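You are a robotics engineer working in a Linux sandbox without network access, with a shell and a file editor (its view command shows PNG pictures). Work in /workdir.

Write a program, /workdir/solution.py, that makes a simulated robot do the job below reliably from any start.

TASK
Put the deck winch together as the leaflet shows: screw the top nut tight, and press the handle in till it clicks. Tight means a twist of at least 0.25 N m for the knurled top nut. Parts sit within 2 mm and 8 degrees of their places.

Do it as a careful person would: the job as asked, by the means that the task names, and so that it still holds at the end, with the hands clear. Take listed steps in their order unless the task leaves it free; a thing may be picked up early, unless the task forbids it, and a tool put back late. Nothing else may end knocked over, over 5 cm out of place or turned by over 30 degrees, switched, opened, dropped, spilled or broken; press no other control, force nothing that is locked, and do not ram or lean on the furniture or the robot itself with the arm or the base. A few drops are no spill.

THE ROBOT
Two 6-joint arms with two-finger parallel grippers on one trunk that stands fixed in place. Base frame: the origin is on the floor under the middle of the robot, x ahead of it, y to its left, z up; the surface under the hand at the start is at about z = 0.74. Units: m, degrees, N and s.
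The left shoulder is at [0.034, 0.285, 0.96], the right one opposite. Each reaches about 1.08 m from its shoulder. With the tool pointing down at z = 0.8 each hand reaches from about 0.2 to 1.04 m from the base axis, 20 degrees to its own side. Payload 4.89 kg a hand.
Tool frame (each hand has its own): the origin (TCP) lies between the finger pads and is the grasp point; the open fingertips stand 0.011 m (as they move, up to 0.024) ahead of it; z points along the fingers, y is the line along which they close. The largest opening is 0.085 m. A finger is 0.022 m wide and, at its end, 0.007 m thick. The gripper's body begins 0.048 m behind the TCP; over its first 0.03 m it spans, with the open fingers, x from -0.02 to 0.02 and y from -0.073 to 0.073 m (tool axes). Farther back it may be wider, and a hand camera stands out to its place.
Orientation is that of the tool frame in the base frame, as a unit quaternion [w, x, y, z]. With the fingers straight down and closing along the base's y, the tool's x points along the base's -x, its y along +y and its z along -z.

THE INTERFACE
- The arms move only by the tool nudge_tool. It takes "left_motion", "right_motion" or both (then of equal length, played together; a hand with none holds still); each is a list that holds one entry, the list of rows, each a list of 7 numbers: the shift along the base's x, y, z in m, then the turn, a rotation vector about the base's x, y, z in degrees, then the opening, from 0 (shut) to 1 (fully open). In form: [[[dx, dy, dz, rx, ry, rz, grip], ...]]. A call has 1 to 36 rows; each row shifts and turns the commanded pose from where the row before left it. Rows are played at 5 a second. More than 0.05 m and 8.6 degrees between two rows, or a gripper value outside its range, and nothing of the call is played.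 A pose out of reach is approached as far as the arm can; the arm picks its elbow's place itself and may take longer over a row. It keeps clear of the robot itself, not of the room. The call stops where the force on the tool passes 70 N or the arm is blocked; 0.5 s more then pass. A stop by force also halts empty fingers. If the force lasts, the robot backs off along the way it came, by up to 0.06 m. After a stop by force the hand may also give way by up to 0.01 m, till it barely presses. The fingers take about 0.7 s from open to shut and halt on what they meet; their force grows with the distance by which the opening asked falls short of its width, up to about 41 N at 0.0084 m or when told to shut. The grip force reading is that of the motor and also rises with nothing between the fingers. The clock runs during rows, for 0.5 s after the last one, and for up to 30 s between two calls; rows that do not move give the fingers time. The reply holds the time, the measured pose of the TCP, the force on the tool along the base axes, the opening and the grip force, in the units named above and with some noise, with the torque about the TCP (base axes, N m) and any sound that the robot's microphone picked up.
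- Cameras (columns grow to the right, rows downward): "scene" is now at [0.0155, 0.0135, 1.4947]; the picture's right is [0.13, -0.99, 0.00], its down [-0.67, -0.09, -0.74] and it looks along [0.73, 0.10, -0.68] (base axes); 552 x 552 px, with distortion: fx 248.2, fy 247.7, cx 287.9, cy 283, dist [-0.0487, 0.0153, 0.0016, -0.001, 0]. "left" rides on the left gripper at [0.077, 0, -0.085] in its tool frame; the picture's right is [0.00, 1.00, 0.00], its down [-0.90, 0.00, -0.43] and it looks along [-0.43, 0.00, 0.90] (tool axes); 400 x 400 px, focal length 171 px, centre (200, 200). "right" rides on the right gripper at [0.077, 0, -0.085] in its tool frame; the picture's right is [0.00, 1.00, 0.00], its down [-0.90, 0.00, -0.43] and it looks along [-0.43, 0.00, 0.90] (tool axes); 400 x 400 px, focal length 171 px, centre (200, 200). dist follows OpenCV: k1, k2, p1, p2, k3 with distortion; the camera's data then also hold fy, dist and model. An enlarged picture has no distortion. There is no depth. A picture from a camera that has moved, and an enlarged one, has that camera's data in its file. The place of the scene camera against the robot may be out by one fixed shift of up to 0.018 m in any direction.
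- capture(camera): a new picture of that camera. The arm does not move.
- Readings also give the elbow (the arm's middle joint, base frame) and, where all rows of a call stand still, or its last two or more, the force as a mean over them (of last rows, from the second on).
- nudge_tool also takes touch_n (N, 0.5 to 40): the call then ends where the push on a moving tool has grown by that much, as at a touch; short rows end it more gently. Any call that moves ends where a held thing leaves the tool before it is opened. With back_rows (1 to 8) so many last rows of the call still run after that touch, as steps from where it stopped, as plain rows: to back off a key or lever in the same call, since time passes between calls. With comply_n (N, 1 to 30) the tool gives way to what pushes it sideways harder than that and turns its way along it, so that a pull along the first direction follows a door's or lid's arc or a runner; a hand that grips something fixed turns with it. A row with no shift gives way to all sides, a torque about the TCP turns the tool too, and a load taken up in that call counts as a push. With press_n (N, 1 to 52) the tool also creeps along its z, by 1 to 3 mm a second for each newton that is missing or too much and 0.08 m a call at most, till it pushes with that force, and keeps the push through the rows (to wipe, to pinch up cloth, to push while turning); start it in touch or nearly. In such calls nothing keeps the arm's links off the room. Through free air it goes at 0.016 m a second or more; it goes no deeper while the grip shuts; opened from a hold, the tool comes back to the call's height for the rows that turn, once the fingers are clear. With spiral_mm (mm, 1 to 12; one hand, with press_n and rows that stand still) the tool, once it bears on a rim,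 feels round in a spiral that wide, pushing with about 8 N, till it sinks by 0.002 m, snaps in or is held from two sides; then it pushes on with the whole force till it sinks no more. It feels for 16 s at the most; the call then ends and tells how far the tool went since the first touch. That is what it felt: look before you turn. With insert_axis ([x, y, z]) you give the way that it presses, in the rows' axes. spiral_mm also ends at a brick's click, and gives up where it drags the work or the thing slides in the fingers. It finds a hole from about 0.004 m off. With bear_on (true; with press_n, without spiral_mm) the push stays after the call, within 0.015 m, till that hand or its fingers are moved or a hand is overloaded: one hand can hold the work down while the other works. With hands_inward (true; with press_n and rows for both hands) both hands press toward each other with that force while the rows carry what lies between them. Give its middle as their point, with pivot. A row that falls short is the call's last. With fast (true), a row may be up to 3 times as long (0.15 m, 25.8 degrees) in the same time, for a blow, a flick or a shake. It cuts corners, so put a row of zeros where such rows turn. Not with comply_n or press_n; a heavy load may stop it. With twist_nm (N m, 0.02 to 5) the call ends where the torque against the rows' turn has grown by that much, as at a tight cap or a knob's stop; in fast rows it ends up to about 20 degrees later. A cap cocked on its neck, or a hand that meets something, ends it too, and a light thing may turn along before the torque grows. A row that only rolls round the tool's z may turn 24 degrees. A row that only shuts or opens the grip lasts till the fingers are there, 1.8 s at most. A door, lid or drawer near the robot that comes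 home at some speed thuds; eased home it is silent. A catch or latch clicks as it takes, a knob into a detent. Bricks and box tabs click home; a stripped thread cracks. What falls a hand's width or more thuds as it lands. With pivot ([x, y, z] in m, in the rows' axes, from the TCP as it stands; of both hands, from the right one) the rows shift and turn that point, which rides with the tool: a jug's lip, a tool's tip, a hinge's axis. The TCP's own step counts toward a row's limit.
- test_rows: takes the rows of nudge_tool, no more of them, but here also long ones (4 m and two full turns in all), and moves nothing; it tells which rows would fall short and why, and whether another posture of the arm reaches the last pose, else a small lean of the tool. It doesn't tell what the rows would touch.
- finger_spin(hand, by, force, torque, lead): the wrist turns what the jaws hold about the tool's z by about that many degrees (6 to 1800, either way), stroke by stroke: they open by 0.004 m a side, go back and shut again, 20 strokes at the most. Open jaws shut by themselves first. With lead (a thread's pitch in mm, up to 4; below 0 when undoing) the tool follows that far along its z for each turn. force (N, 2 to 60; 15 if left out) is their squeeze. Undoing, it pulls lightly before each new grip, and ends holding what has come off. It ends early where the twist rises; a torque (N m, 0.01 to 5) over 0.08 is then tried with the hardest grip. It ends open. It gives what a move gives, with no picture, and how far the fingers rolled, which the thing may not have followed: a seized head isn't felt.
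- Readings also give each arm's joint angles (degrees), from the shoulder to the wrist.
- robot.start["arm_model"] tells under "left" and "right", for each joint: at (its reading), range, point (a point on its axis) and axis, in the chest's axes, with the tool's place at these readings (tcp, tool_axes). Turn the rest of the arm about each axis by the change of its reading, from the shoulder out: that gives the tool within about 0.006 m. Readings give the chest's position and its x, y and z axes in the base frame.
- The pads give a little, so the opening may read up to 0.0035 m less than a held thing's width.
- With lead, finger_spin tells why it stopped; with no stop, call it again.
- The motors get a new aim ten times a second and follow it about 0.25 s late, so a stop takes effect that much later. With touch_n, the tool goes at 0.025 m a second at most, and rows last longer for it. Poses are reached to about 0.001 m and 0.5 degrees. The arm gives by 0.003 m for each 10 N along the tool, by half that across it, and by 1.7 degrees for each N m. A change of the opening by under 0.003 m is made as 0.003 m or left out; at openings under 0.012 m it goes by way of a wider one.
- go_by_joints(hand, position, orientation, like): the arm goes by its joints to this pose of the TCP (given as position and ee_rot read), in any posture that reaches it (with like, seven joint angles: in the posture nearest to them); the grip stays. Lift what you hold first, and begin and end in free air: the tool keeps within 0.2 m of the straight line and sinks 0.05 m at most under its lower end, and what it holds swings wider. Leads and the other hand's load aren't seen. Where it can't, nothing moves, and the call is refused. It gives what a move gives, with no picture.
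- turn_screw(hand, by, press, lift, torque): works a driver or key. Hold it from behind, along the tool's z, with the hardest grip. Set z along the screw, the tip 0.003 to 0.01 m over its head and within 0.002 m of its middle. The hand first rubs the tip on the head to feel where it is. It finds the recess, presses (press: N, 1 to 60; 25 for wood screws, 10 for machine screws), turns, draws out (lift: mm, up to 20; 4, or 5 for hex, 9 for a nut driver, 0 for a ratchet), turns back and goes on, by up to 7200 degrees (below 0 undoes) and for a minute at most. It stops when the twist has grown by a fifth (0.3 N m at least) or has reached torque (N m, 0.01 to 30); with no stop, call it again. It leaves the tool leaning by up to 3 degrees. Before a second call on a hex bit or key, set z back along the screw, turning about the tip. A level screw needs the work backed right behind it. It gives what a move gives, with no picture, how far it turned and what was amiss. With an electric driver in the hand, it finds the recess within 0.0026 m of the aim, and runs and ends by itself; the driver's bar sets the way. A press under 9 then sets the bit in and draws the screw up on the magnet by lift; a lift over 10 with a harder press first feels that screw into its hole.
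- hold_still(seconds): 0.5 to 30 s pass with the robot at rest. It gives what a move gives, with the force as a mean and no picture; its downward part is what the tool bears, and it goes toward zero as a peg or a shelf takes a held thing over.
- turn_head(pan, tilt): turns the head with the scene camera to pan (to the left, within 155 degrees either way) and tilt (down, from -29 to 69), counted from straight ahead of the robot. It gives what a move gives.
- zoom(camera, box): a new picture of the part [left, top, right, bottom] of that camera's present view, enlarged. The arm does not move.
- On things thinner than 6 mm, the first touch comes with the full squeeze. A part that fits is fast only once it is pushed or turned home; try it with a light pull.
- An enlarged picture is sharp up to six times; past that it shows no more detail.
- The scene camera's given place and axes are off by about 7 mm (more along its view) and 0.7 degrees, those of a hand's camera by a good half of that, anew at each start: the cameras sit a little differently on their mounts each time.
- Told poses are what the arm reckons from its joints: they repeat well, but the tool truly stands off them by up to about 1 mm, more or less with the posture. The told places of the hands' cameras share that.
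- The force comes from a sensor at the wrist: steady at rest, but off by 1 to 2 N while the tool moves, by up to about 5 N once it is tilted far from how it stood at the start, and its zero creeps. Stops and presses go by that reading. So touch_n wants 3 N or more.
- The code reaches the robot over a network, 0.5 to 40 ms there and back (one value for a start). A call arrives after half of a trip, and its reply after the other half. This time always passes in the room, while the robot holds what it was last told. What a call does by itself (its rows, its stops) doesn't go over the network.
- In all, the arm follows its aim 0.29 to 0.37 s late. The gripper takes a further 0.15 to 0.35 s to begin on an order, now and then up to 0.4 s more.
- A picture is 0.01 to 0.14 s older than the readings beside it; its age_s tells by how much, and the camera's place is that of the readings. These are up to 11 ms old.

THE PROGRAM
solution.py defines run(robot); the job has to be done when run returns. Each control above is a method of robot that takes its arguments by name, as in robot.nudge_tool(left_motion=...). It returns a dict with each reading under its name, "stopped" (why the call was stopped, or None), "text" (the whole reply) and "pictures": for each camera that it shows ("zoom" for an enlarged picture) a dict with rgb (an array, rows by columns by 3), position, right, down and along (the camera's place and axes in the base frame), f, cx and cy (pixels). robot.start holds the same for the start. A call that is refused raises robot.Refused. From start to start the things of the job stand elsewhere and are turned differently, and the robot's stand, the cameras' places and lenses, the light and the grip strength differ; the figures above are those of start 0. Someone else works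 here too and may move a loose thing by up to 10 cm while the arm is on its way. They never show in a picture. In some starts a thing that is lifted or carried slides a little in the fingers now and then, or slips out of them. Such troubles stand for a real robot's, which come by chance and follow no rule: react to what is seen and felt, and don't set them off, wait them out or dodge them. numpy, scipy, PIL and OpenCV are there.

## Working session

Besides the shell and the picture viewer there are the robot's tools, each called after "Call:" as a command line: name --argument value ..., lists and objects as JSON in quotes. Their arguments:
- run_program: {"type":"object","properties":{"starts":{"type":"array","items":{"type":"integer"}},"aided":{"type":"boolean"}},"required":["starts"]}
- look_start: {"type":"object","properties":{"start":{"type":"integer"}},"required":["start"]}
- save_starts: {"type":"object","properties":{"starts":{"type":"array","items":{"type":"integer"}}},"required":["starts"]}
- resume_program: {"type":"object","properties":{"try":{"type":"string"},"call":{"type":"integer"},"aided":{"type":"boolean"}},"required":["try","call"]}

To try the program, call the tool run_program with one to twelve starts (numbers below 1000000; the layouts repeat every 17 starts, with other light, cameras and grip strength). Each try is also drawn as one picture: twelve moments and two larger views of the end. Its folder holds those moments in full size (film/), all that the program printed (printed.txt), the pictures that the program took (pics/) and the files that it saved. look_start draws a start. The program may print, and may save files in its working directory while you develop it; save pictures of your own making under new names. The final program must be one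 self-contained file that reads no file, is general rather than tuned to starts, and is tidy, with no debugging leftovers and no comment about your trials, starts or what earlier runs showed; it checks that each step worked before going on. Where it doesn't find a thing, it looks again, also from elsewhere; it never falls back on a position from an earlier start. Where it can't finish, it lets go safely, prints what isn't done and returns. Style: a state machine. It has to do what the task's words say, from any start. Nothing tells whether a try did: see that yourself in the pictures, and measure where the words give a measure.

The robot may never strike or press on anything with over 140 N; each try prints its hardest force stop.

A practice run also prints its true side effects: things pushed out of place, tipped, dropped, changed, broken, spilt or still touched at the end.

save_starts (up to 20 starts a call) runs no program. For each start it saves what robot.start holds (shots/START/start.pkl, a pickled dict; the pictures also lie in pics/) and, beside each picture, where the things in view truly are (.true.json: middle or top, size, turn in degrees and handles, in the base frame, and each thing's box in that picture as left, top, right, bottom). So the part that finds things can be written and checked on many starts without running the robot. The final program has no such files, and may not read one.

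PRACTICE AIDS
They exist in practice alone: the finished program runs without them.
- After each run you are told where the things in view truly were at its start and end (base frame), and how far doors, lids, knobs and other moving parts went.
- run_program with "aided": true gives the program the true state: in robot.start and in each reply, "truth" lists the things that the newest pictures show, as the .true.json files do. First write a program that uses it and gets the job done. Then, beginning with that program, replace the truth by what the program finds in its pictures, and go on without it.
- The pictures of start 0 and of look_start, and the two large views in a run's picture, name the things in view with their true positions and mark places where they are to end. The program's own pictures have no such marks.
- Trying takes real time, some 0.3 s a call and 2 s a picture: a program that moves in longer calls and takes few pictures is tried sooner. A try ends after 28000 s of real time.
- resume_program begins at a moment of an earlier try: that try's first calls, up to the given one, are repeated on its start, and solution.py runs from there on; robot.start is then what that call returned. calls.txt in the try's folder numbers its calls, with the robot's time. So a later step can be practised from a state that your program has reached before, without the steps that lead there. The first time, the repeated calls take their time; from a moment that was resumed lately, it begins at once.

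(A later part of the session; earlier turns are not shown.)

View /workdir/v/a.png

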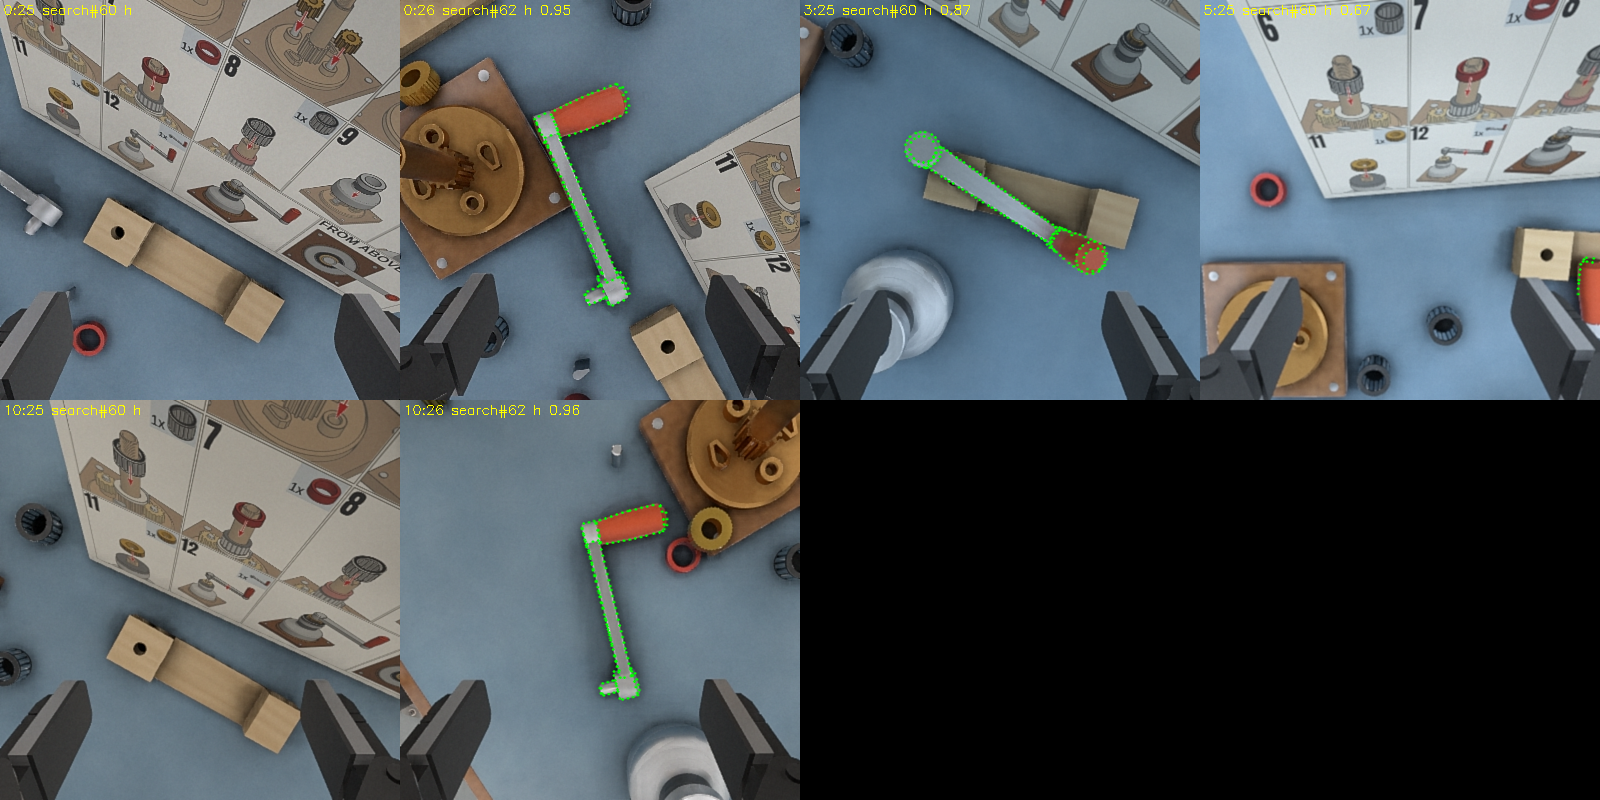

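```bash
cd /workdir && wc -l src/*.py x/*.py && cat build.sh && cat src/a_geometry.py src/b_shapes.py
```

```text
    85 src/a_geometry.py
   172 src/b_shapes.py
   258 src/c_vision.py
   119 src/c_wfind.py
    98 src/d_reach.py
   181 src/e_arm.py
   286 src/f_bench.py
   193 src/g_plan.py
   306 src/h_job.py
    42 x/ba.py
    20 x/ba2.py
    50 x/ba3.py
    24 x/ba4.py
    34 x/col.py
    90 x/dev.py
    16 x/dv.py
    22 x/e1.py
    30 x/e2.py
    29 x/e3.py
    13 x/e4.py
    15 x/e5.py
    59 x/e6.py
    75 x/e7.py
     5 x/ed.py
    20 x/f1.py
    15 x/k1.py
    12 x/k2.py
    49 x/lib0.py
    15 x/lv.py
    20 x/m1.py
    14 x/m2.py
    11 x/m3.py
    13 x/m4.py
    15 x/m5.py
    10 x/mv.py
    25 x/o1.py
    19 x/o2.py
     8 x/o3.py
    19 x/p1.py
    21 x/pl.py
    14 x/q.py
    25 x/rec.py
    15 x/tv.py
  2562 total
#!/bin/bash
# build.sh            -> final solution.py
# build.sh dev [only-list] [run call] -> with logging
cd /workdir; cat src/[a-h]_*.py > solution.py
if [ "$1" = dev ]; then
  cat x/rec.py x/dev.py >> solution.py; echo "ONLY=[$2]" >> solution.py
  if [ -n "$3" ]; then python -c "
import pickle,base64,zlib
R=pickle.load(open('runs/$3/snap.pkl','rb'))[$4]; R['call']=$4
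print('RESUME=%r'%base64.b64encode(zlib.compress(pickle.dumps(R))))" >> solution.py; else echo "RESUME=None" >> solution.py; fi
fi
python -c "import solution" && wc -l solution.py
"""Puts the deck winch together, part by part, in the order of its leaflet.

Every thing on the bench has a small 3-D model. The models are fitted to the pictures to
find the things, and the same models keep the arms clear of them. A state machine at the
end of the file fetches each part, seats it and looks whether it sits.
Units: m, degrees and N; the outlines of the models are written in mm.
"""
import itertools
from dataclasses import dataclass
from functools import cache, cached_property

import cv2
import numpy as np
from scipy.optimize import least_squares
from scipy.spatial import KDTree
from scipy.spatial.transform import Rotation

MM = 0.001
X, Y, Z = np.eye(3)
TABLE = 0.74


# ---------------------------------------------------------------- poses

def pose(rotation=np.eye(3), position=(0, 0, 0)):
    matrix = np.eye(4)
    matrix[:3, :3], matrix[:3, 3] = rotation, position
    return matrix


def shift(vector):
    return pose(position=vector)


def turn(vector):
    """The pose that turns by a rotation vector in degrees."""
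    return pose(cv2.Rodrigues(np.radians(np.asarray(vector, float)))[0])


def turn_about(point, vector):
    return shift(point) @ turn(vector) @ shift(-np.asarray(point))


def turn_between(first, second):
    """The rotation vector (degrees, base axes) that takes one pose's axes to another's."""
    return Rotation.from_matrix(second[:3, :3] @ first[:3, :3].T).as_rotvec(degrees=True)


def inverse(frame):
    return pose(frame[:3, :3].T, -frame[:3, 3] @ frame[:3, :3])


def carry(frame, points):
    """Points given in a frame, told in the frame's parent."""
    return np.asarray(points) @ frame[:3, :3].T + frame[:3, 3]


def within(frame, points):
    """Points given in a frame's parent, told in the frame."""
    return (np.asarray(points) - frame[:3, 3]) @ frame[:3, :3]


def length(vectors):
    return np.linalg.norm(vectors, axis=-1)


def unit(vectors):
    return vectors / np.maximum(length(vectors), 1e-12)[..., None]


def angle(first, second):
    return np.degrees(np.arccos(np.clip(unit(first) @ unit(second), -1, 1)))


def heading(vector):
    return np.degrees(np.arctan2(vector[1], vector[0]))


def wrap(degrees, period=360):
    return (degrees + period / 2) % period - period / 2


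def ramp(values, zero, one):
    return np.clip((values - zero) / (one - zero), 0, 1)


# ---------------------------------------------------------------- models of the things

def lathe(profile, at=(0, 0), sides=48):
    """Rings of a turned solid; the (radius, height) profile runs outward, up and inward."""
    angles = np.linspace(0, 2 * np.pi, sides, endpoint=False)
    return np.array([np.c_[at[0] + radius * np.cos(angles), at[1] + radius * np.sin(angles),
                           np.full(sides, height)] for radius, height in profile])


def tube(inner, outer, top, foot=0, at=(0, 0)):
    return lathe([(inner, foot), (outer, foot), (outer, top), (inner, top), (inner, foot)], at)


def prism(outline, foot, top, hole=None):
    """Rings of an anticlockwise outline drawn upward, with or without a hole through it."""
    outline = np.array(outline, float)
    core = np.broadcast_to(outline.mean(0), outline.shape) if hole is None else hole
    levels = [(core, foot), (outline, foot), (outline, top), (core, top), (core, foot)]
    return np.array([np.c_[ring, np.full(len(ring), height)] for ring, height in levels])


def block(x0, x1, y0, y1, foot, top):
    return prism([(x0, y0), (x1, y0), (x1, y1), (x0, y1)], foot, top)


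def slab(outline, x0, x1):
    """A (y, z) outline drawn out along x."""
    return prism(outline, x0, x1)[..., [2, 0, 1]]


def mirrored(lower_half):
    return np.array(lower_half + [(x, -y) for x, y in reversed(lower_half)], float)


def toothed(count, root, tip, bore, top):
    angles = np.radians((np.arange(count)[:, None] * 360 / count + [-8.6, -3.6, 3.6, 8.6]).ravel())
    spokes = np.c_[np.cos(angles), np.sin(angles)]
    return prism(spokes * np.tile([root, tip, tip, root], count)[:, None], 0, top, spokes * bore)


class Shape:
    """A solid made of coloured stacks of rings, sampled every so many mm over its faces and along its edges.

    It looks the same again after a turn by its period; its first piece's colour is the one to spot it by.
    """

    def __init__(self, name, spacing, period, *pieces):
        self.name, self.spacing, self.period, self.cue = name, spacing * MM, period, pieces[0][0]
        faces, edges, colours = [], [], []
        for colour, rings in pieces:
            ahead = np.roll(rings, -1, 1)
            quads = np.stack([rings[:-1], ahead[:-1], ahead[1:], rings[1:]], 2) * MM
            normals = unit(np.cross(quads[:, :, 2] - quads[:, :, 0], quads[:, :, 3] - quads[:, :, 1]))
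            faces.append(self._face_samples(quads, normals))
            edges.append(self._edge_samples(quads, normals))
            colours += [colour] * len(faces[-1])
        self.points, self.normals = np.concatenate(faces).transpose(1, 0, 2)
        self.edge_points, self.edge_steps, *self.edge_sides = np.concatenate(edges).transpose(1, 0, 2)
        self.sharp = (self.edge_sides[0] * self.edge_sides[1]).sum(1) < 0.8
        self.colours = np.array(colours)
        self.low, self.high = self.edge_points.min(0), self.edge_points.max(0)
        self.middle, self.size = (self.low + self.high) / 2, length(self.high - self.low)

    def _fractions(self, span):
        count = max(1, int(np.ceil(span / self.spacing)))
        return (np.arange(count) + 0.5) / count

    def _face_samples(self, quads, normals):
        samples = []
        for (a, b, c, d), normal in zip(quads.reshape(-1, 4, 3), normals.reshape(-1, 3)):
            if length(normal) > 0.5:
                across = self._fractions(1.5 * max(length(b - a), length(c - d)))[:, None, None]
                along = self._fractions(1.5 * max(length(d - a), length(c - b)))[None, :, None]
                near, far = a + across * (b - a), d + across * (c - d)
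                points = (near + along * (far - near)).reshape(-1, 3)
                samples.append(np.stack([points, np.broadcast_to(normal, points.shape)], 1))
        samples = np.concatenate(samples)
        cells = np.c_[np.floor(samples[:, 0] / self.spacing), np.round(samples[:, 1])]
        return samples[np.sort(np.unique(cells, axis=0, return_index=True)[1])]

    def _edge_samples(self, quads, normals):
        samples = []
        for corner, neighbours in (1, np.roll(normals, 1, 0)), (3, np.roll(normals, 1, 1)):
            for quad, one, other in zip(quads.reshape(-1, 4, 3), normals.reshape(-1, 3), neighbours.reshape(-1, 3)):
                span = quad[corner] - quad[0]
                if length(span) > 1e-6 and length(np.cross(one, other)) > 0.02:
                    fractions = self._fractions(length(span))
                    samples += [(quad[0] + part * span, span / len(fractions), one, other) for part in fractions]
        return np.array(samples)


PAWL_OUTLINE = mirrored([(-4.5, -1.9), (-1.9, -4.5), (1.9, -4.5), (13, -1.2)])
PAWL_TAPER = 16.5
POCKET = carry(turn(-90 * Z), prism(mirrored([(-8, -3.3), (-3.3, -8), (2.4, -8), (16.5, -3.8)]), 24, 32,
                                    mirrored([(-5, -2.1), (-2.1, -5), (2, -5), (13.5, -1.6)]))) + 33 * X
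SCREWS = np.array([(x, y, 15) for x in (-62, 62) for y in (-62, 62)]) * MM
CRANK = 155
ROUND = 0

BOSSES_AND_POCKETS = [('brass', piece * [side, side, 1]) for piece in (tube(5.7, 10.5, 34, 24, (0, 32)), POCKET) for side in (1, -1)]
SEATS = Shape('seats', 1, 180, *BOSSES_AND_POCKETS)
BASE = Shape('base', 2, 180,
             ('brass', lathe([(57, 14), (57, 22), (55, 24), (16.5, 24), (16.5, 50), (12, 50), (12, 111), (9.7, 112),
                              (9.7, 132.5), (9, 133.5), (6.8, 133.5), (6.8, 116), (0, 116), (0, 14), (57, 14)])),
             *BOSSES_AND_POCKETS, ('brown', block(-75, 75, -75, 75, 0, 14)),
             *[('steel', lathe([(0, 14), (5.4, 14), (0, 15.5), (0, 14)], screw[:2] / MM, 16)) for screw in SCREWS])
BOARD = Shape('parts board', 3, 360,
              ('wood', block(-95, 95, -85, 85, 0, 12)),
              ('wood', lathe([(0, 12), (16, 12), (16, 21), (11.5, 21), (11.5, 26), (0, 26), (0, 12)], (-52, 48))),
              ('wood', lathe([(0, 12), (20, 12), (20, 21), (9, 21), (9, 26), (0, 26), (0, 12)], (40, 45))))
REST = Shape('handle rest', 3, 360,
             ('wood', block(-100, -50, -25, 25, 0, 23)), ('wood', block(-50, 60, -25, 25, 0, 6)),
             ('wood', block(60, 100, -25, 25, 0, 28)))
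LEAFLET = Shape('leaflet', 8, 360,
                ('paper', block(-210, 210, -96, 96, 0, 2)),
                ('paper', slab([(-96, 2), (-92, 2), (54, 263), (50, 265)], -210, 210)),
                *[('paper', slab([(-90, 2), (85, 2), (20, 200)], x - 2, x + 2)) for x in (-126, 126)])

AXLE = Shape('gear axle', 1, ROUND,
             ('steel', lathe([(0, 0), (3.9, 0), (5, 1.1), (5, 26.9), (3.9, 28), (0, 28), (0, 0)])))
GEAR = Shape('gear', 1, 30, ('gold', toothed(12, 11.7, 14.4, 5.3, 14)))
PAWL = Shape('pawl', 1, 360, ('steel', prism(PAWL_OUTLINE, 0, 20)))
WASHER = Shape('thrust washer', 1.5, ROUND, ('white', tube(12.5, 21.2, 5)))
BEARING = Shape('roller bearing', 1.5, ROUND,
                ('black', tube(12.5, 18, 2)), ('steel', tube(12.5, 18, 20, 2)), ('black', tube(12.5, 18, 22, 20)))
SPACER = Shape('bearing spacer', 1.5, ROUND, ('red', tube(12.5, 17, 12)))
DRUM = Shape('drum', 2.5, ROUND,
             ('steel', lathe([(49, 0), (53, 0), (53, 27), (48, 35), (28, 49), (26, 53), (26, 70), (30, 78), (30, 87),
                              (29, 88), (18.5, 88), (18.5, 30), (49, 29), (49, 0)])))
RING = Shape('top ring', 1.5, ROUND, ('black', tube(10.4, 29, 8)))
NUT = Shape('top nut', 1.5, ROUND, ('gold', tube(10.2, 19.5, 12)))
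HANDLE = Shape('handle', 2, 360,
               ('red', lathe([(0, 36), (11.3, 36), (13.3, 70), (13, 98.5), (9, 103), (0, 103), (0, 36)], (CRANK, 0))),
               ('steel', lathe([(0, 0), (5, 0), (6.1, 1.2), (6.1, 17.5), (15, 17.5), (15, 36), (11, 39), (0, 39), (0, 0)])),
               ('steel', prism(mirrored([(10, -11), (CRANK - 8, -8.5)]), 23, 35)),
               ('steel', tube(0, 12, 36, 22, (CRANK, 0))))


@dataclass(eq=False)
class Body:
    """A thing at a place, and how well the pictures bear that out."""
    shape: Shape
    frame: np.ndarray
    score: float = 0.0

    @cached_property
    def points(self):
        return carry(self.frame, self.shape.points)

    @property
    def middle(self):
        return carry(self.frame, self.shape.middle)

    @property
    def axis(self):
        return self.frame[:3, 2]

    def moved(self, motion):
        return Body(self.shape, motion @ self.frame, self.score)



def apart(one, other):
    """By how many metres and degrees two poses of a part differ, leaving aside turns that do not show."""
    swivel = abs(wrap(heading(one.frame[:3, 0] @ other.frame[:3, :3]))) if one.shape.period == 360 else 0
    return length(one.middle - other.middle), max(angle(one.axis, other.axis), swivel)


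def close_to(one, other, metres, degrees):
    return all(np.less(apart(one, other), (metres, degrees)))
```

```bash
cd /workdir && cat src/c_vision.py src/c_wfind.py
```

```text
# ---------------------------------------------------------------- pictures

# Colours as soft ranges of (lightness, warmth, greenness), each counted from the bench top's.
ANY, NEUTRAL = (-9, -8, 8, 9), (-0.11, -0.06, 0.03, 0.08)
COLOURS = {'bench': ((-1, -0.7, 0.4, 0.6), (-0.14, -0.07, 0.06, 0.12), NEUTRAL),
           'black': ((-9, -8, -0.45, -0.2), (0, 0.1, 0.33, 0.45), NEUTRAL),
           'steel': ((-0.65, -0.4, 8, 9), (0.06, 0.13, 0.32, 0.45), NEUTRAL),
           'white': ((-0.15, 0.1, 8, 9), (0.13, 0.2, 0.42, 0.5), NEUTRAL),
           'paper': ((-0.9, -0.55, 8, 9), (0.13, 0.2, 0.42, 0.5), NEUTRAL),
           'wood': (ANY, (0.4, 0.48, 0.7, 0.8), (-0.06, -0.02, 0.05, 0.09)),
           'brown': (ANY, (0.5, 0.68, 1.05, 1.2), (-0.12, -0.07, 0.02, 0.05)),
           'brass': (ANY, (0.7, 0.85, 8, 9), (0, 0.03, 0.11, 0.15)),
           'gold': (ANY, (0.45, 0.7, 8, 9), (0.06, 0.11, 8, 9)),
           'red': (ANY, (0.45, 0.7, 8, 9), (-9, -8, -0.17, -0.1))}
CHANNELS = np.float32([[1 / 3, 1 / 3, 1 / 3], [1, 0, -1], [-0.5, 1, -0.5]])


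def sample(image, pixels):
    pixels = np.asarray(pixels, np.float32)
    return cv2.remap(image, pixels[..., 0], pixels[..., 1], cv2.INTER_LINEAR)


def spread_out(weights, count):
    """Indices of about so many items, evenly spaced by weight."""
    total = np.cumsum(weights)
    return np.searchsorted(total, (np.arange(count) + 0.5) / count * total[-1]) if len(total) else np.zeros(0, int)


class View:
    """A picture and the pose of the camera that took it."""

    def __init__(self, rgb, focal, centre, frame, screens=()):
        self.rgb, self.focal, self.centre, self.frame = rgb, focal, np.array(centre, float), frame
        self.screens = screens
        self.width = len(rgb)
        self.bench_tint, self.colour_weight = np.zeros(3, np.float32), 0.8
        self._colours, self._depths, self._shrunk = {}, {}, {}

    @property
    def eye(self):
        return self.frame[:3, 3]

    def project(self, points):
        local = within(self.frame, points)
        depth = np.maximum(local[..., 2], MM)
        return self.focal * local[..., :2] / depth[..., None] + self.centre, depth

    def ray(self, pixels):
        slopes = (np.asarray(pixels) - self.centre) / self.focal
        return np.concatenate([slopes, np.ones_like(slopes[..., :1])], -1) @ self.frame[:3, :3].T

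    def at_height(self, pixels, height):
        ray = self.ray(pixels)
        return self.eye + ray * (height - self.eye[2]) / ray[..., 2:]

    def pixels_per_metre(self, point):
        return self.focal / self.project(point)[1]

    def holds(self, pixels, border=2):
        return ((pixels > border) & (pixels < self.width - 1 - border)).all(-1)

    def shrunk(self, body, pixels):
        """The picture made so small that a body spans about so many pixels."""
        width = 20 * round(self.width * pixels / (body.shape.size * self.pixels_per_metre(body.middle)) / 20)
        if not 30 < width < 0.8 * self.width:
            return self
        if width not in self._shrunk:
            scale = width / self.width
            small = View(cv2.resize(self.rgb, (width, width), interpolation=cv2.INTER_AREA), self.focal * scale,
                         (self.centre + 0.5) * scale - 0.5, self.frame, self.screens)
            small.bench_tint, small.colour_weight = self.bench_tint, self.colour_weight
            self._shrunk[width] = small
        return self._shrunk[width]

    @cached_property
    def tint(self):
        return cv2.GaussianBlur(np.log(self.rgb.astype(np.float32) + 20) @ CHANNELS.T, (0, 0), 0.9)

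    def balance(self, known=None):
        """Takes the bench top's tint, which is the commonest bluish one, as the zero of all colours."""
        tints = self.tint[::4, ::4].reshape(-1, 3)
        if known is None:
            warmth = np.sort(tints[:, 1])[:len(tints) // 2]
            window = len(warmth) // 3
            commonest = warmth[np.argmin(warmth[window:] - warmth[:-window]) + window // 2]
            known = np.median(tints[abs(tints[:, 1] - commonest) < 0.03], 0)
        self.bench_tint = known
        return known

    def colour(self, name):
        """How well each pixel agrees with a named colour, from 0 to 1."""
        if name not in self._colours:
            relative = (self.tint - self.bench_tint).transpose(2, 0, 1)
            self._colours[name] = np.prod([np.minimum(ramp(channel, a, b), ramp(channel, d, c))
                                           for channel, (a, b, c, d) in zip(relative, COLOURS[name])], 0)
        return self._colours[name]

    @cached_property
    def gradients(self):
        """Each pixel's edge energy, and the same resolved along twice the edge's angle."""
        weighted = self.tint * np.float32([1, 1.6, 1.6])
        across, down = (cv2.Sobel(weighted, -1, *order, scale=1 / 8) for order in ((1, 0), (0, 1)))
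        return np.dstack([(across ** 2 + down ** 2).sum(2), (across ** 2 - down ** 2).sum(2), 2 * (across * down).sum(2)])

    @cached_property
    def faint(self):
        """The energy below which an edge counts for little."""
        return 0.018 ** 2 + 6 * float(np.percentile(self.gradients[::3, ::3, 0], 30))

    @cached_property
    def grain(self):
        return self.gradients[..., 1:] / (self.gradients[..., :1] + self.faint)

    @cached_property
    def soft_grain(self):
        return cv2.GaussianBlur(self.grain, (0, 0), 1.2)

    def depth_map(self, body):
        """Coarse depths of a body's near side: the map, its corner and the size of a cell."""
        pixels, depth = self.project(body.points)
        cell = max(1.0, 1.5 * body.shape.spacing * self.focal / max(depth.min(), 0.05))
        pixels = np.clip(pixels, -2 * cell, self.width + 2 * cell)
        corner = pixels.min(0) - 2 * cell
        cells = ((pixels - corner) / cell).astype(int)
        depths = np.full(cells.max(0) + 3, 9, np.float32)
        np.minimum.at(depths.reshape(-1), cells[:, 0] * depths.shape[1] + cells[:, 1], depth.astype(np.float32))
        return cv2.dilate(depths, cv2.getStructuringElement(cv2.MORPH_CROSS, (3, 3))), corner, cell

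    def visible(self, points, own=None, others=()):
        """Which points are in the picture and hidden by neither a body nor the hand."""
        pixels, depth = self.project(points)
        seen = self.holds(pixels)
        for body in others:
            if body not in self._depths:
                self._depths[body] = self.depth_map(body) if self.holds(self.project(body.points[::9])[0]).any() else None
        maps = [(self._depths[body], body) for body in others if self._depths[body]]
        for (depths, corner, cell), body in maps + ([(self.depth_map(own), own)] if own else []):
            cells = np.clip(((pixels - corner) / cell).astype(int), 0, np.array(depths.shape) - 1)
            seen &= depth < depths[cells[:, 0], cells[:, 1]] + 2 * body.shape.spacing
        for frame, low, high in self.screens:
            eye = within(frame, self.eye)
            bounds = (np.array([low, high])[:, None] - eye) / (within(frame, points) - eye + 1e-9)
            seen &= bounds.min(0).max(1) > np.minimum(bounds.max(0).min(1), 1)
        return seen


class Outline:
    """What a body would show in a view: points on its edges and on its faces."""

    def __init__(self, body, view, others=(), count=160):
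        shape, eye = body.shape, within(body.frame, view.eye)
        one, other = (((eye - shape.edge_points) * side).sum(1) > 0 for side in shape.edge_sides)
        edges = np.flatnonzero((one != other) | (one & shape.sharp))
        shown = length(np.cross(shape.edge_steps[edges], unit(eye - shape.edge_points[edges])))
        edges = edges[spread_out(shown, count)]
        facing = (unit(eye - shape.points) * shape.normals).sum(1)
        skyward = ramp(shape.normals @ body.frame[2, :3], -0.02, 0.6)
        faces = spread_out(np.maximum(facing, 0) * np.where(shape.colours == 'steel', skyward + 1e-3, 1), count // 2)

        points = carry(body.frame, np.r_[shape.edge_points[edges], shape.points[faces]])
        seen = view.visible(points, body, others)
        edges, faces = edges[seen[:len(edges)]], faces[seen[len(edges):]]
        self.view, self.share = view, seen[-(count // 2):].mean()
        self.points, face_points = np.split(points[seen], [len(edges)])
        self.pixels, self.face_pixels = view.project(self.points)[0], view.project(face_points)[0]
        self.face_colours = shape.colours[faces]
        along = unit(view.project(self.points + shape.edge_steps[edges] @ body.frame[:3, :3].T)[0] - self.pixels)
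        self.normals = along[:, ::-1] * [1, -1]
        self.doubled = np.c_[self.normals[:, 0] ** 2 - self.normals[:, 1] ** 2, 2 * self.normals.prod(1)]

    @property
    def usable(self):
        return len(self.points) >= 8 and len(self.face_pixels) >= 4

    def agreement(self, shifts=np.zeros((1, 2)), soft=False):
        """How well the edges and the colours match the picture, for each shift in pixels."""
        if not self.usable:
            return np.zeros((2, len(shifts)))
        grain = sample(self.view.soft_grain if soft else self.view.grain, self.pixels[:, None] + shifts)
        colours = [sample(self.view.colour(name), self.face_pixels[self.face_colours == name][:, None] + shifts)
                   for name in set(self.face_colours)]
        return np.array([(grain * self.doubled[:, None]).sum(2).mean(0), np.concatenate(colours).mean(0)])

    def score(self, shifts=np.zeros((1, 2)), soft=False):
        edges, colours = self.agreement(shifts, soft)
        return (edges + 0.15) * (1 - self.view.colour_weight * (1 - colours)) * ramp(self.share, 0, 0.4)

    def matches(self, reach):
        """For each edge point, the nearest good edge of the picture within so many pixels, and a weight."""
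        steps = np.arange(-np.ceil(reach) - 1, np.ceil(reach) + 2)
        lines = self.pixels[:, None] + steps[:, None] * self.normals[:, None]
        aside = self.normals[:, None, ::-1] * [1.5, -1.5]
        energy = np.mean([sample(self.view.gradients, lines + side * aside) for side in (-1, 0, 1)], 0)
        aligned = (energy[..., 1:] * self.doubled[:, None]).sum(2)
        height = np.sqrt(np.maximum(energy[..., 0] + aligned, 0))
        before, here, after = height[:, :-2], height[:, 1:-1], height[:, 2:]
        quality = np.maximum(aligned / (energy[..., 0] + 2 * self.view.faint), 0)[:, 1:-1]
        quality *= (here >= before) & (here > after)
        best = np.arange(len(lines)), (quality * np.exp(-(steps[1:-1] / reach) ** 2)).argmax(1)
        offsets = steps[1:-1][best[1]] + ((after - before) / np.maximum(2 * (2 * here - before - after), 1e-9))[best].clip(-1, 1)
        return self.pixels + offsets[:, None] * self.normals, quality[best]


def rate(body, views, others=()):
    """The body with its score over the views that show it."""
    outlines = [Outline(body, view, others) for view in views]
    weights = [outline.share + 0.15 for outline in outlines]
    return Body(body.shape, body.frame, float(np.average([outline.score()[0] for outline in outlines], weights=weights)))


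def freedom(shifts, turns, axes=np.eye(4)):
    """The ways in which a fit may move a body: so many mm along and degrees about three axes."""
    return np.kron(np.eye(2), axes[:3, :3]) * np.r_[np.array(shifts) * MM, np.radians(turns)]


ON_THE_LEVEL = freedom((20, 20, 0), (0, 0, 30))
ANY_WAY = freedom((20, 20, 10), (20, 20, 20))


def fit(body, views, ways, others=(), reaches=(5, 4, 3, 2, 2)):
    """Moves a body till its edges lie on those of the pictures."""
    pivot, start, amounts = body.middle, body, np.zeros(6)
    for reach in reaches:
        outlines = [outline for view in views if (outline := Outline(body, view, others, 240)).usable]
        found = [(outline, within(body.frame, outline.points), *outline.matches(reach)) for outline in outlines]
        for slack in reach, reach / 2, reach / 3:
            stiffness, pull = 8 * np.eye(6), -8 * amounts
            for outline, local, targets, weights in found:
                view, points = outline.view, carry(body.frame, local)
                pixels, depth = view.project(points)
                gaps = ((targets - pixels) * outline.normals).sum(1)
                outward = ((pixels - view.centre) * outline.normals).sum(1)
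                slopes = np.c_[view.focal * outline.normals, -outward] / depth[:, None] @ view.frame[:3, :3].T
                rows = np.c_[slopes, np.cross(points - body.middle, slopes)] @ ways
                weighted = rows.T * (weights / (1 + (gaps / slack) ** 2))
                stiffness += weighted @ rows
                pull += weighted @ gaps
            amounts = amounts + np.linalg.solve(stiffness, pull)
            motion = ways @ amounts
            body = start.moved(shift(motion[:3]) @ turn_about(pivot, np.degrees(motion[3:])))
    return rate(body, views, others)


def slide(body, view, reach, others=()):
    """The body at its best place within a level distance, keeping its attitude."""
    span = min(reach * view.pixels_per_metre(body.middle), 90)
    steps = np.arange(-np.ceil(span / 1.5), np.ceil(span / 1.5) + 1) * 1.5
    shifts = np.stack(np.meshgrid(steps, steps), -1).reshape(-1, 2)
    scores = Outline(body, view, others, 90).score(shifts, soft=True)
    place = view.at_height(view.project(body.middle)[0] + shifts[scores.argmax()], body.middle[2])
    return Body(body.shape, shift(place - body.middle) @ body.frame, float(scores.max()))


def best_of(bodies, count=None):
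    ranked = sorted(bodies, key=lambda body: -body.score)
    return ranked[:count] if count else ranked[0]

# ---------------------------------------------------------------- recognising things

UPRIGHT = [(0, 0)]
TUMBLED = {**dict.fromkeys((AXLE, GEAR, WASHER, BEARING, SPACER, RING, NUT), [(30, 0), (90, 0)]),
           PAWL: [(90, PAWL_TAPER)], DRUM: [(111, 0), (20, 0)],
           HANDLE: [(90, 0), (-90, 0), (45, 0), (-45, 0), (0, 15), (40, 15), (-40, 15)]}
GREYS = ('black', 'steel', 'white', 'paper')
LIKELY, SURE = 0.45, 0.7
MAT = np.array([(-0.405, -0.595), (0.35, 0.595)])


def attitudes(shape, tips):
    """Turns that tip a shape by given angles about its x and its y, and then head it every way."""
    for roll, pitch in tips:
        for yaw in range(0, 360 if roll or pitch else max(shape.period, 1), 10 if shape.size > 0.15 else 15):
            yield turn(yaw * Z) @ turn(pitch * Y) @ turn(roll * X)


def levels(place, radius, bodies):
    """The heights of the low, level surfaces near a place."""
    tops = [body.points[(body.shape.normals @ body.frame[2, :3] > 0.99) & (length(body.points[:, :2] - place[:2]) < radius), 2]
            for body in bodies if length(body.middle - place) < body.shape.size + radius]
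    heights = np.concatenate(tops + [[TABLE]])
    return heights[heights < TABLE + 0.06]


def inside_mat(places, base):
    """How far places lie inside the mat to which the winch base is bolted."""
    offsets = places[..., :2] - base.frame[:2, 3]
    return np.minimum(offsets - MAT[0], MAT[1] - offsets).min(-1)


def spots(view, shapes, known):
    """The middles of the patches of some shapes' colour on the mat that no known body accounts for."""
    colour, radius = shapes[0].cue, min(min(shape.size / 7, 0.01 if shape is HANDLE else 0.05) for shape in shapes)
    places = view.at_height((np.indices((80, 80)).T.reshape(-1, 2) + 0.5) * view.width / 80, TABLE + radius)
    free = view.visible(places, others=[body for body in known if body.shape is LEAFLET])
    free &= (abs(places[:, :2] - [0.72, 0]) < [0.45, 0.72]).all(1)
    covered = np.zeros(view.rgb.shape[:2], np.uint8)
    for body in known:
        if body.shape is BASE:
            free &= inside_mat(places, body) > radius
        compact = body.shape.size < 0.1 or body.shape is DRUM
        pixels = view.project(body.points[compact | np.isin(body.shape.colours, GREYS if colour in GREYS else colour)])[0]
        if len(pixels := np.int32(pixels[view.holds(pixels, 0)])):
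            dots = np.zeros_like(covered)
            dots[pixels[:, 1], pixels[:, 0]] = 1
            if compact:
                cv2.fillConvexPoly(dots, cv2.convexHull(pixels), 1)
            girth = 2 * int(min(body.shape.spacing * view.pixels_per_metre(body.middle), 20)) + 5
            covered |= cv2.dilate(dots, np.ones((girth, girth), np.uint8))
    free = cv2.resize(np.float32(free).reshape(80, 80), covered.shape) * (1 - covered)
    blur = max(1.5, 0.7 * radius * view.pixels_per_metre(np.median(places, 0)))
    density = cv2.GaussianBlur(view.colour(colour) * free, (0, 0), min(blur, 40))
    for _ in range(6):
        _, peak, _, pixel = cv2.minMaxLoc(density)
        if peak < 0.17:
            return
        yield np.array(pixel, float)
        cv2.circle(density, pixel, int(3.5 * blur), 0, -1)


def covers(bodies, view, pixel):
    return any(length(view.project(body.points)[0] - pixel).min() < 6 for body in bodies)


def refine(body, views, ways, others):
    """Fits a body to shrunk pictures first, and then to finer ones."""
    for pixels in 80, 260:
        body = fit(body, [view.shrunk(body, pixels) for view in views], ways, others, (3, 3, 2, 2))
    return body


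def recognise(shape, tips, pixel, view, others):
    """The best fit of a shape, tipped in one of the given ways, to what lies at a pixel."""
    guesses = []
    level = levels(view.at_height(pixel, TABLE + 0.02), 0.008, others).max()
    for attitude in attitudes(shape, tips):
        points = carry(attitude, shape.points)
        patch = points[(shape.colours == shape.cue) & (shape.normals @ attitude[2, :3] > 0.3)].mean(0)
        foot = TABLE if shape.size > 0.15 else level
        guesses.append(Body(shape, shift(view.at_height(pixel, foot + patch[2] - points[:, 2].min()) - patch) @ attitude))
    small = view.shrunk(guesses[0], 60)
    slid = [slide(guess, small, 0.2 * shape.size, others) for guess in guesses]
    ways = ANY_WAY if tips is not UPRIGHT or shape is HANDLE else ON_THE_LEVEL
    best = best_of(refine(guess, [view], ways, others) for guess in best_of(slid, 4))
    return best if tips is UPRIGHT or shape is HANDLE else Body(shape, best.frame, 0.87 * best.score)


@cache
def clash(one, other):
    """Whether two bodies claim the same room."""
    if length(one.middle - other.middle) > (one.shape.size + other.shape.size) / 2:
        return False
    small, large = sorted((one, other), key=lambda body: body.shape.size)
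    return np.median(KDTree(large.points).query(small.points[::7])[0]) < 0.004 + 0.08 * small.shape.size


def distinct(bodies, wanted):
    """The likeliest of the bodies, no more than are wanted and none that clashes with a better one."""
    kept = []
    for body in sorted(bodies, key=lambda body: -body.score):
        if (body.score > LIKELY and not any(clash(body, other) for other in kept)
                and sum(other.shape is body.shape for other in kept) < wanted.count(body.shape)):
            kept.append(body)
    return kept


def take_stock(wanted, views, known):
    """Finds as many of the wanted shapes, which share a colour, as the views show."""
    shapes, found = list(dict.fromkeys(wanted)), []
    trials = [(shape, UPRIGHT) for shape in shapes] + [(shape, TUMBLED[shape]) for shape in shapes if shape in TUMBLED]
    seeds = [(view, pixel) for view in views for pixel in spots(view, shapes, known)]
    for (shape, tips), (view, pixel) in itertools.product(trials, seeds):
        sure = [body for body in found if body.score > SURE and (tips is not UPRIGHT or body.shape is shape)]
        if sum(body.shape is shape for body in sure) < wanted.count(shape) and not covers(sure, view, pixel):
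            found = distinct(found + [recognise(shape, tips, pixel, view, known)], wanted)
    return found
```

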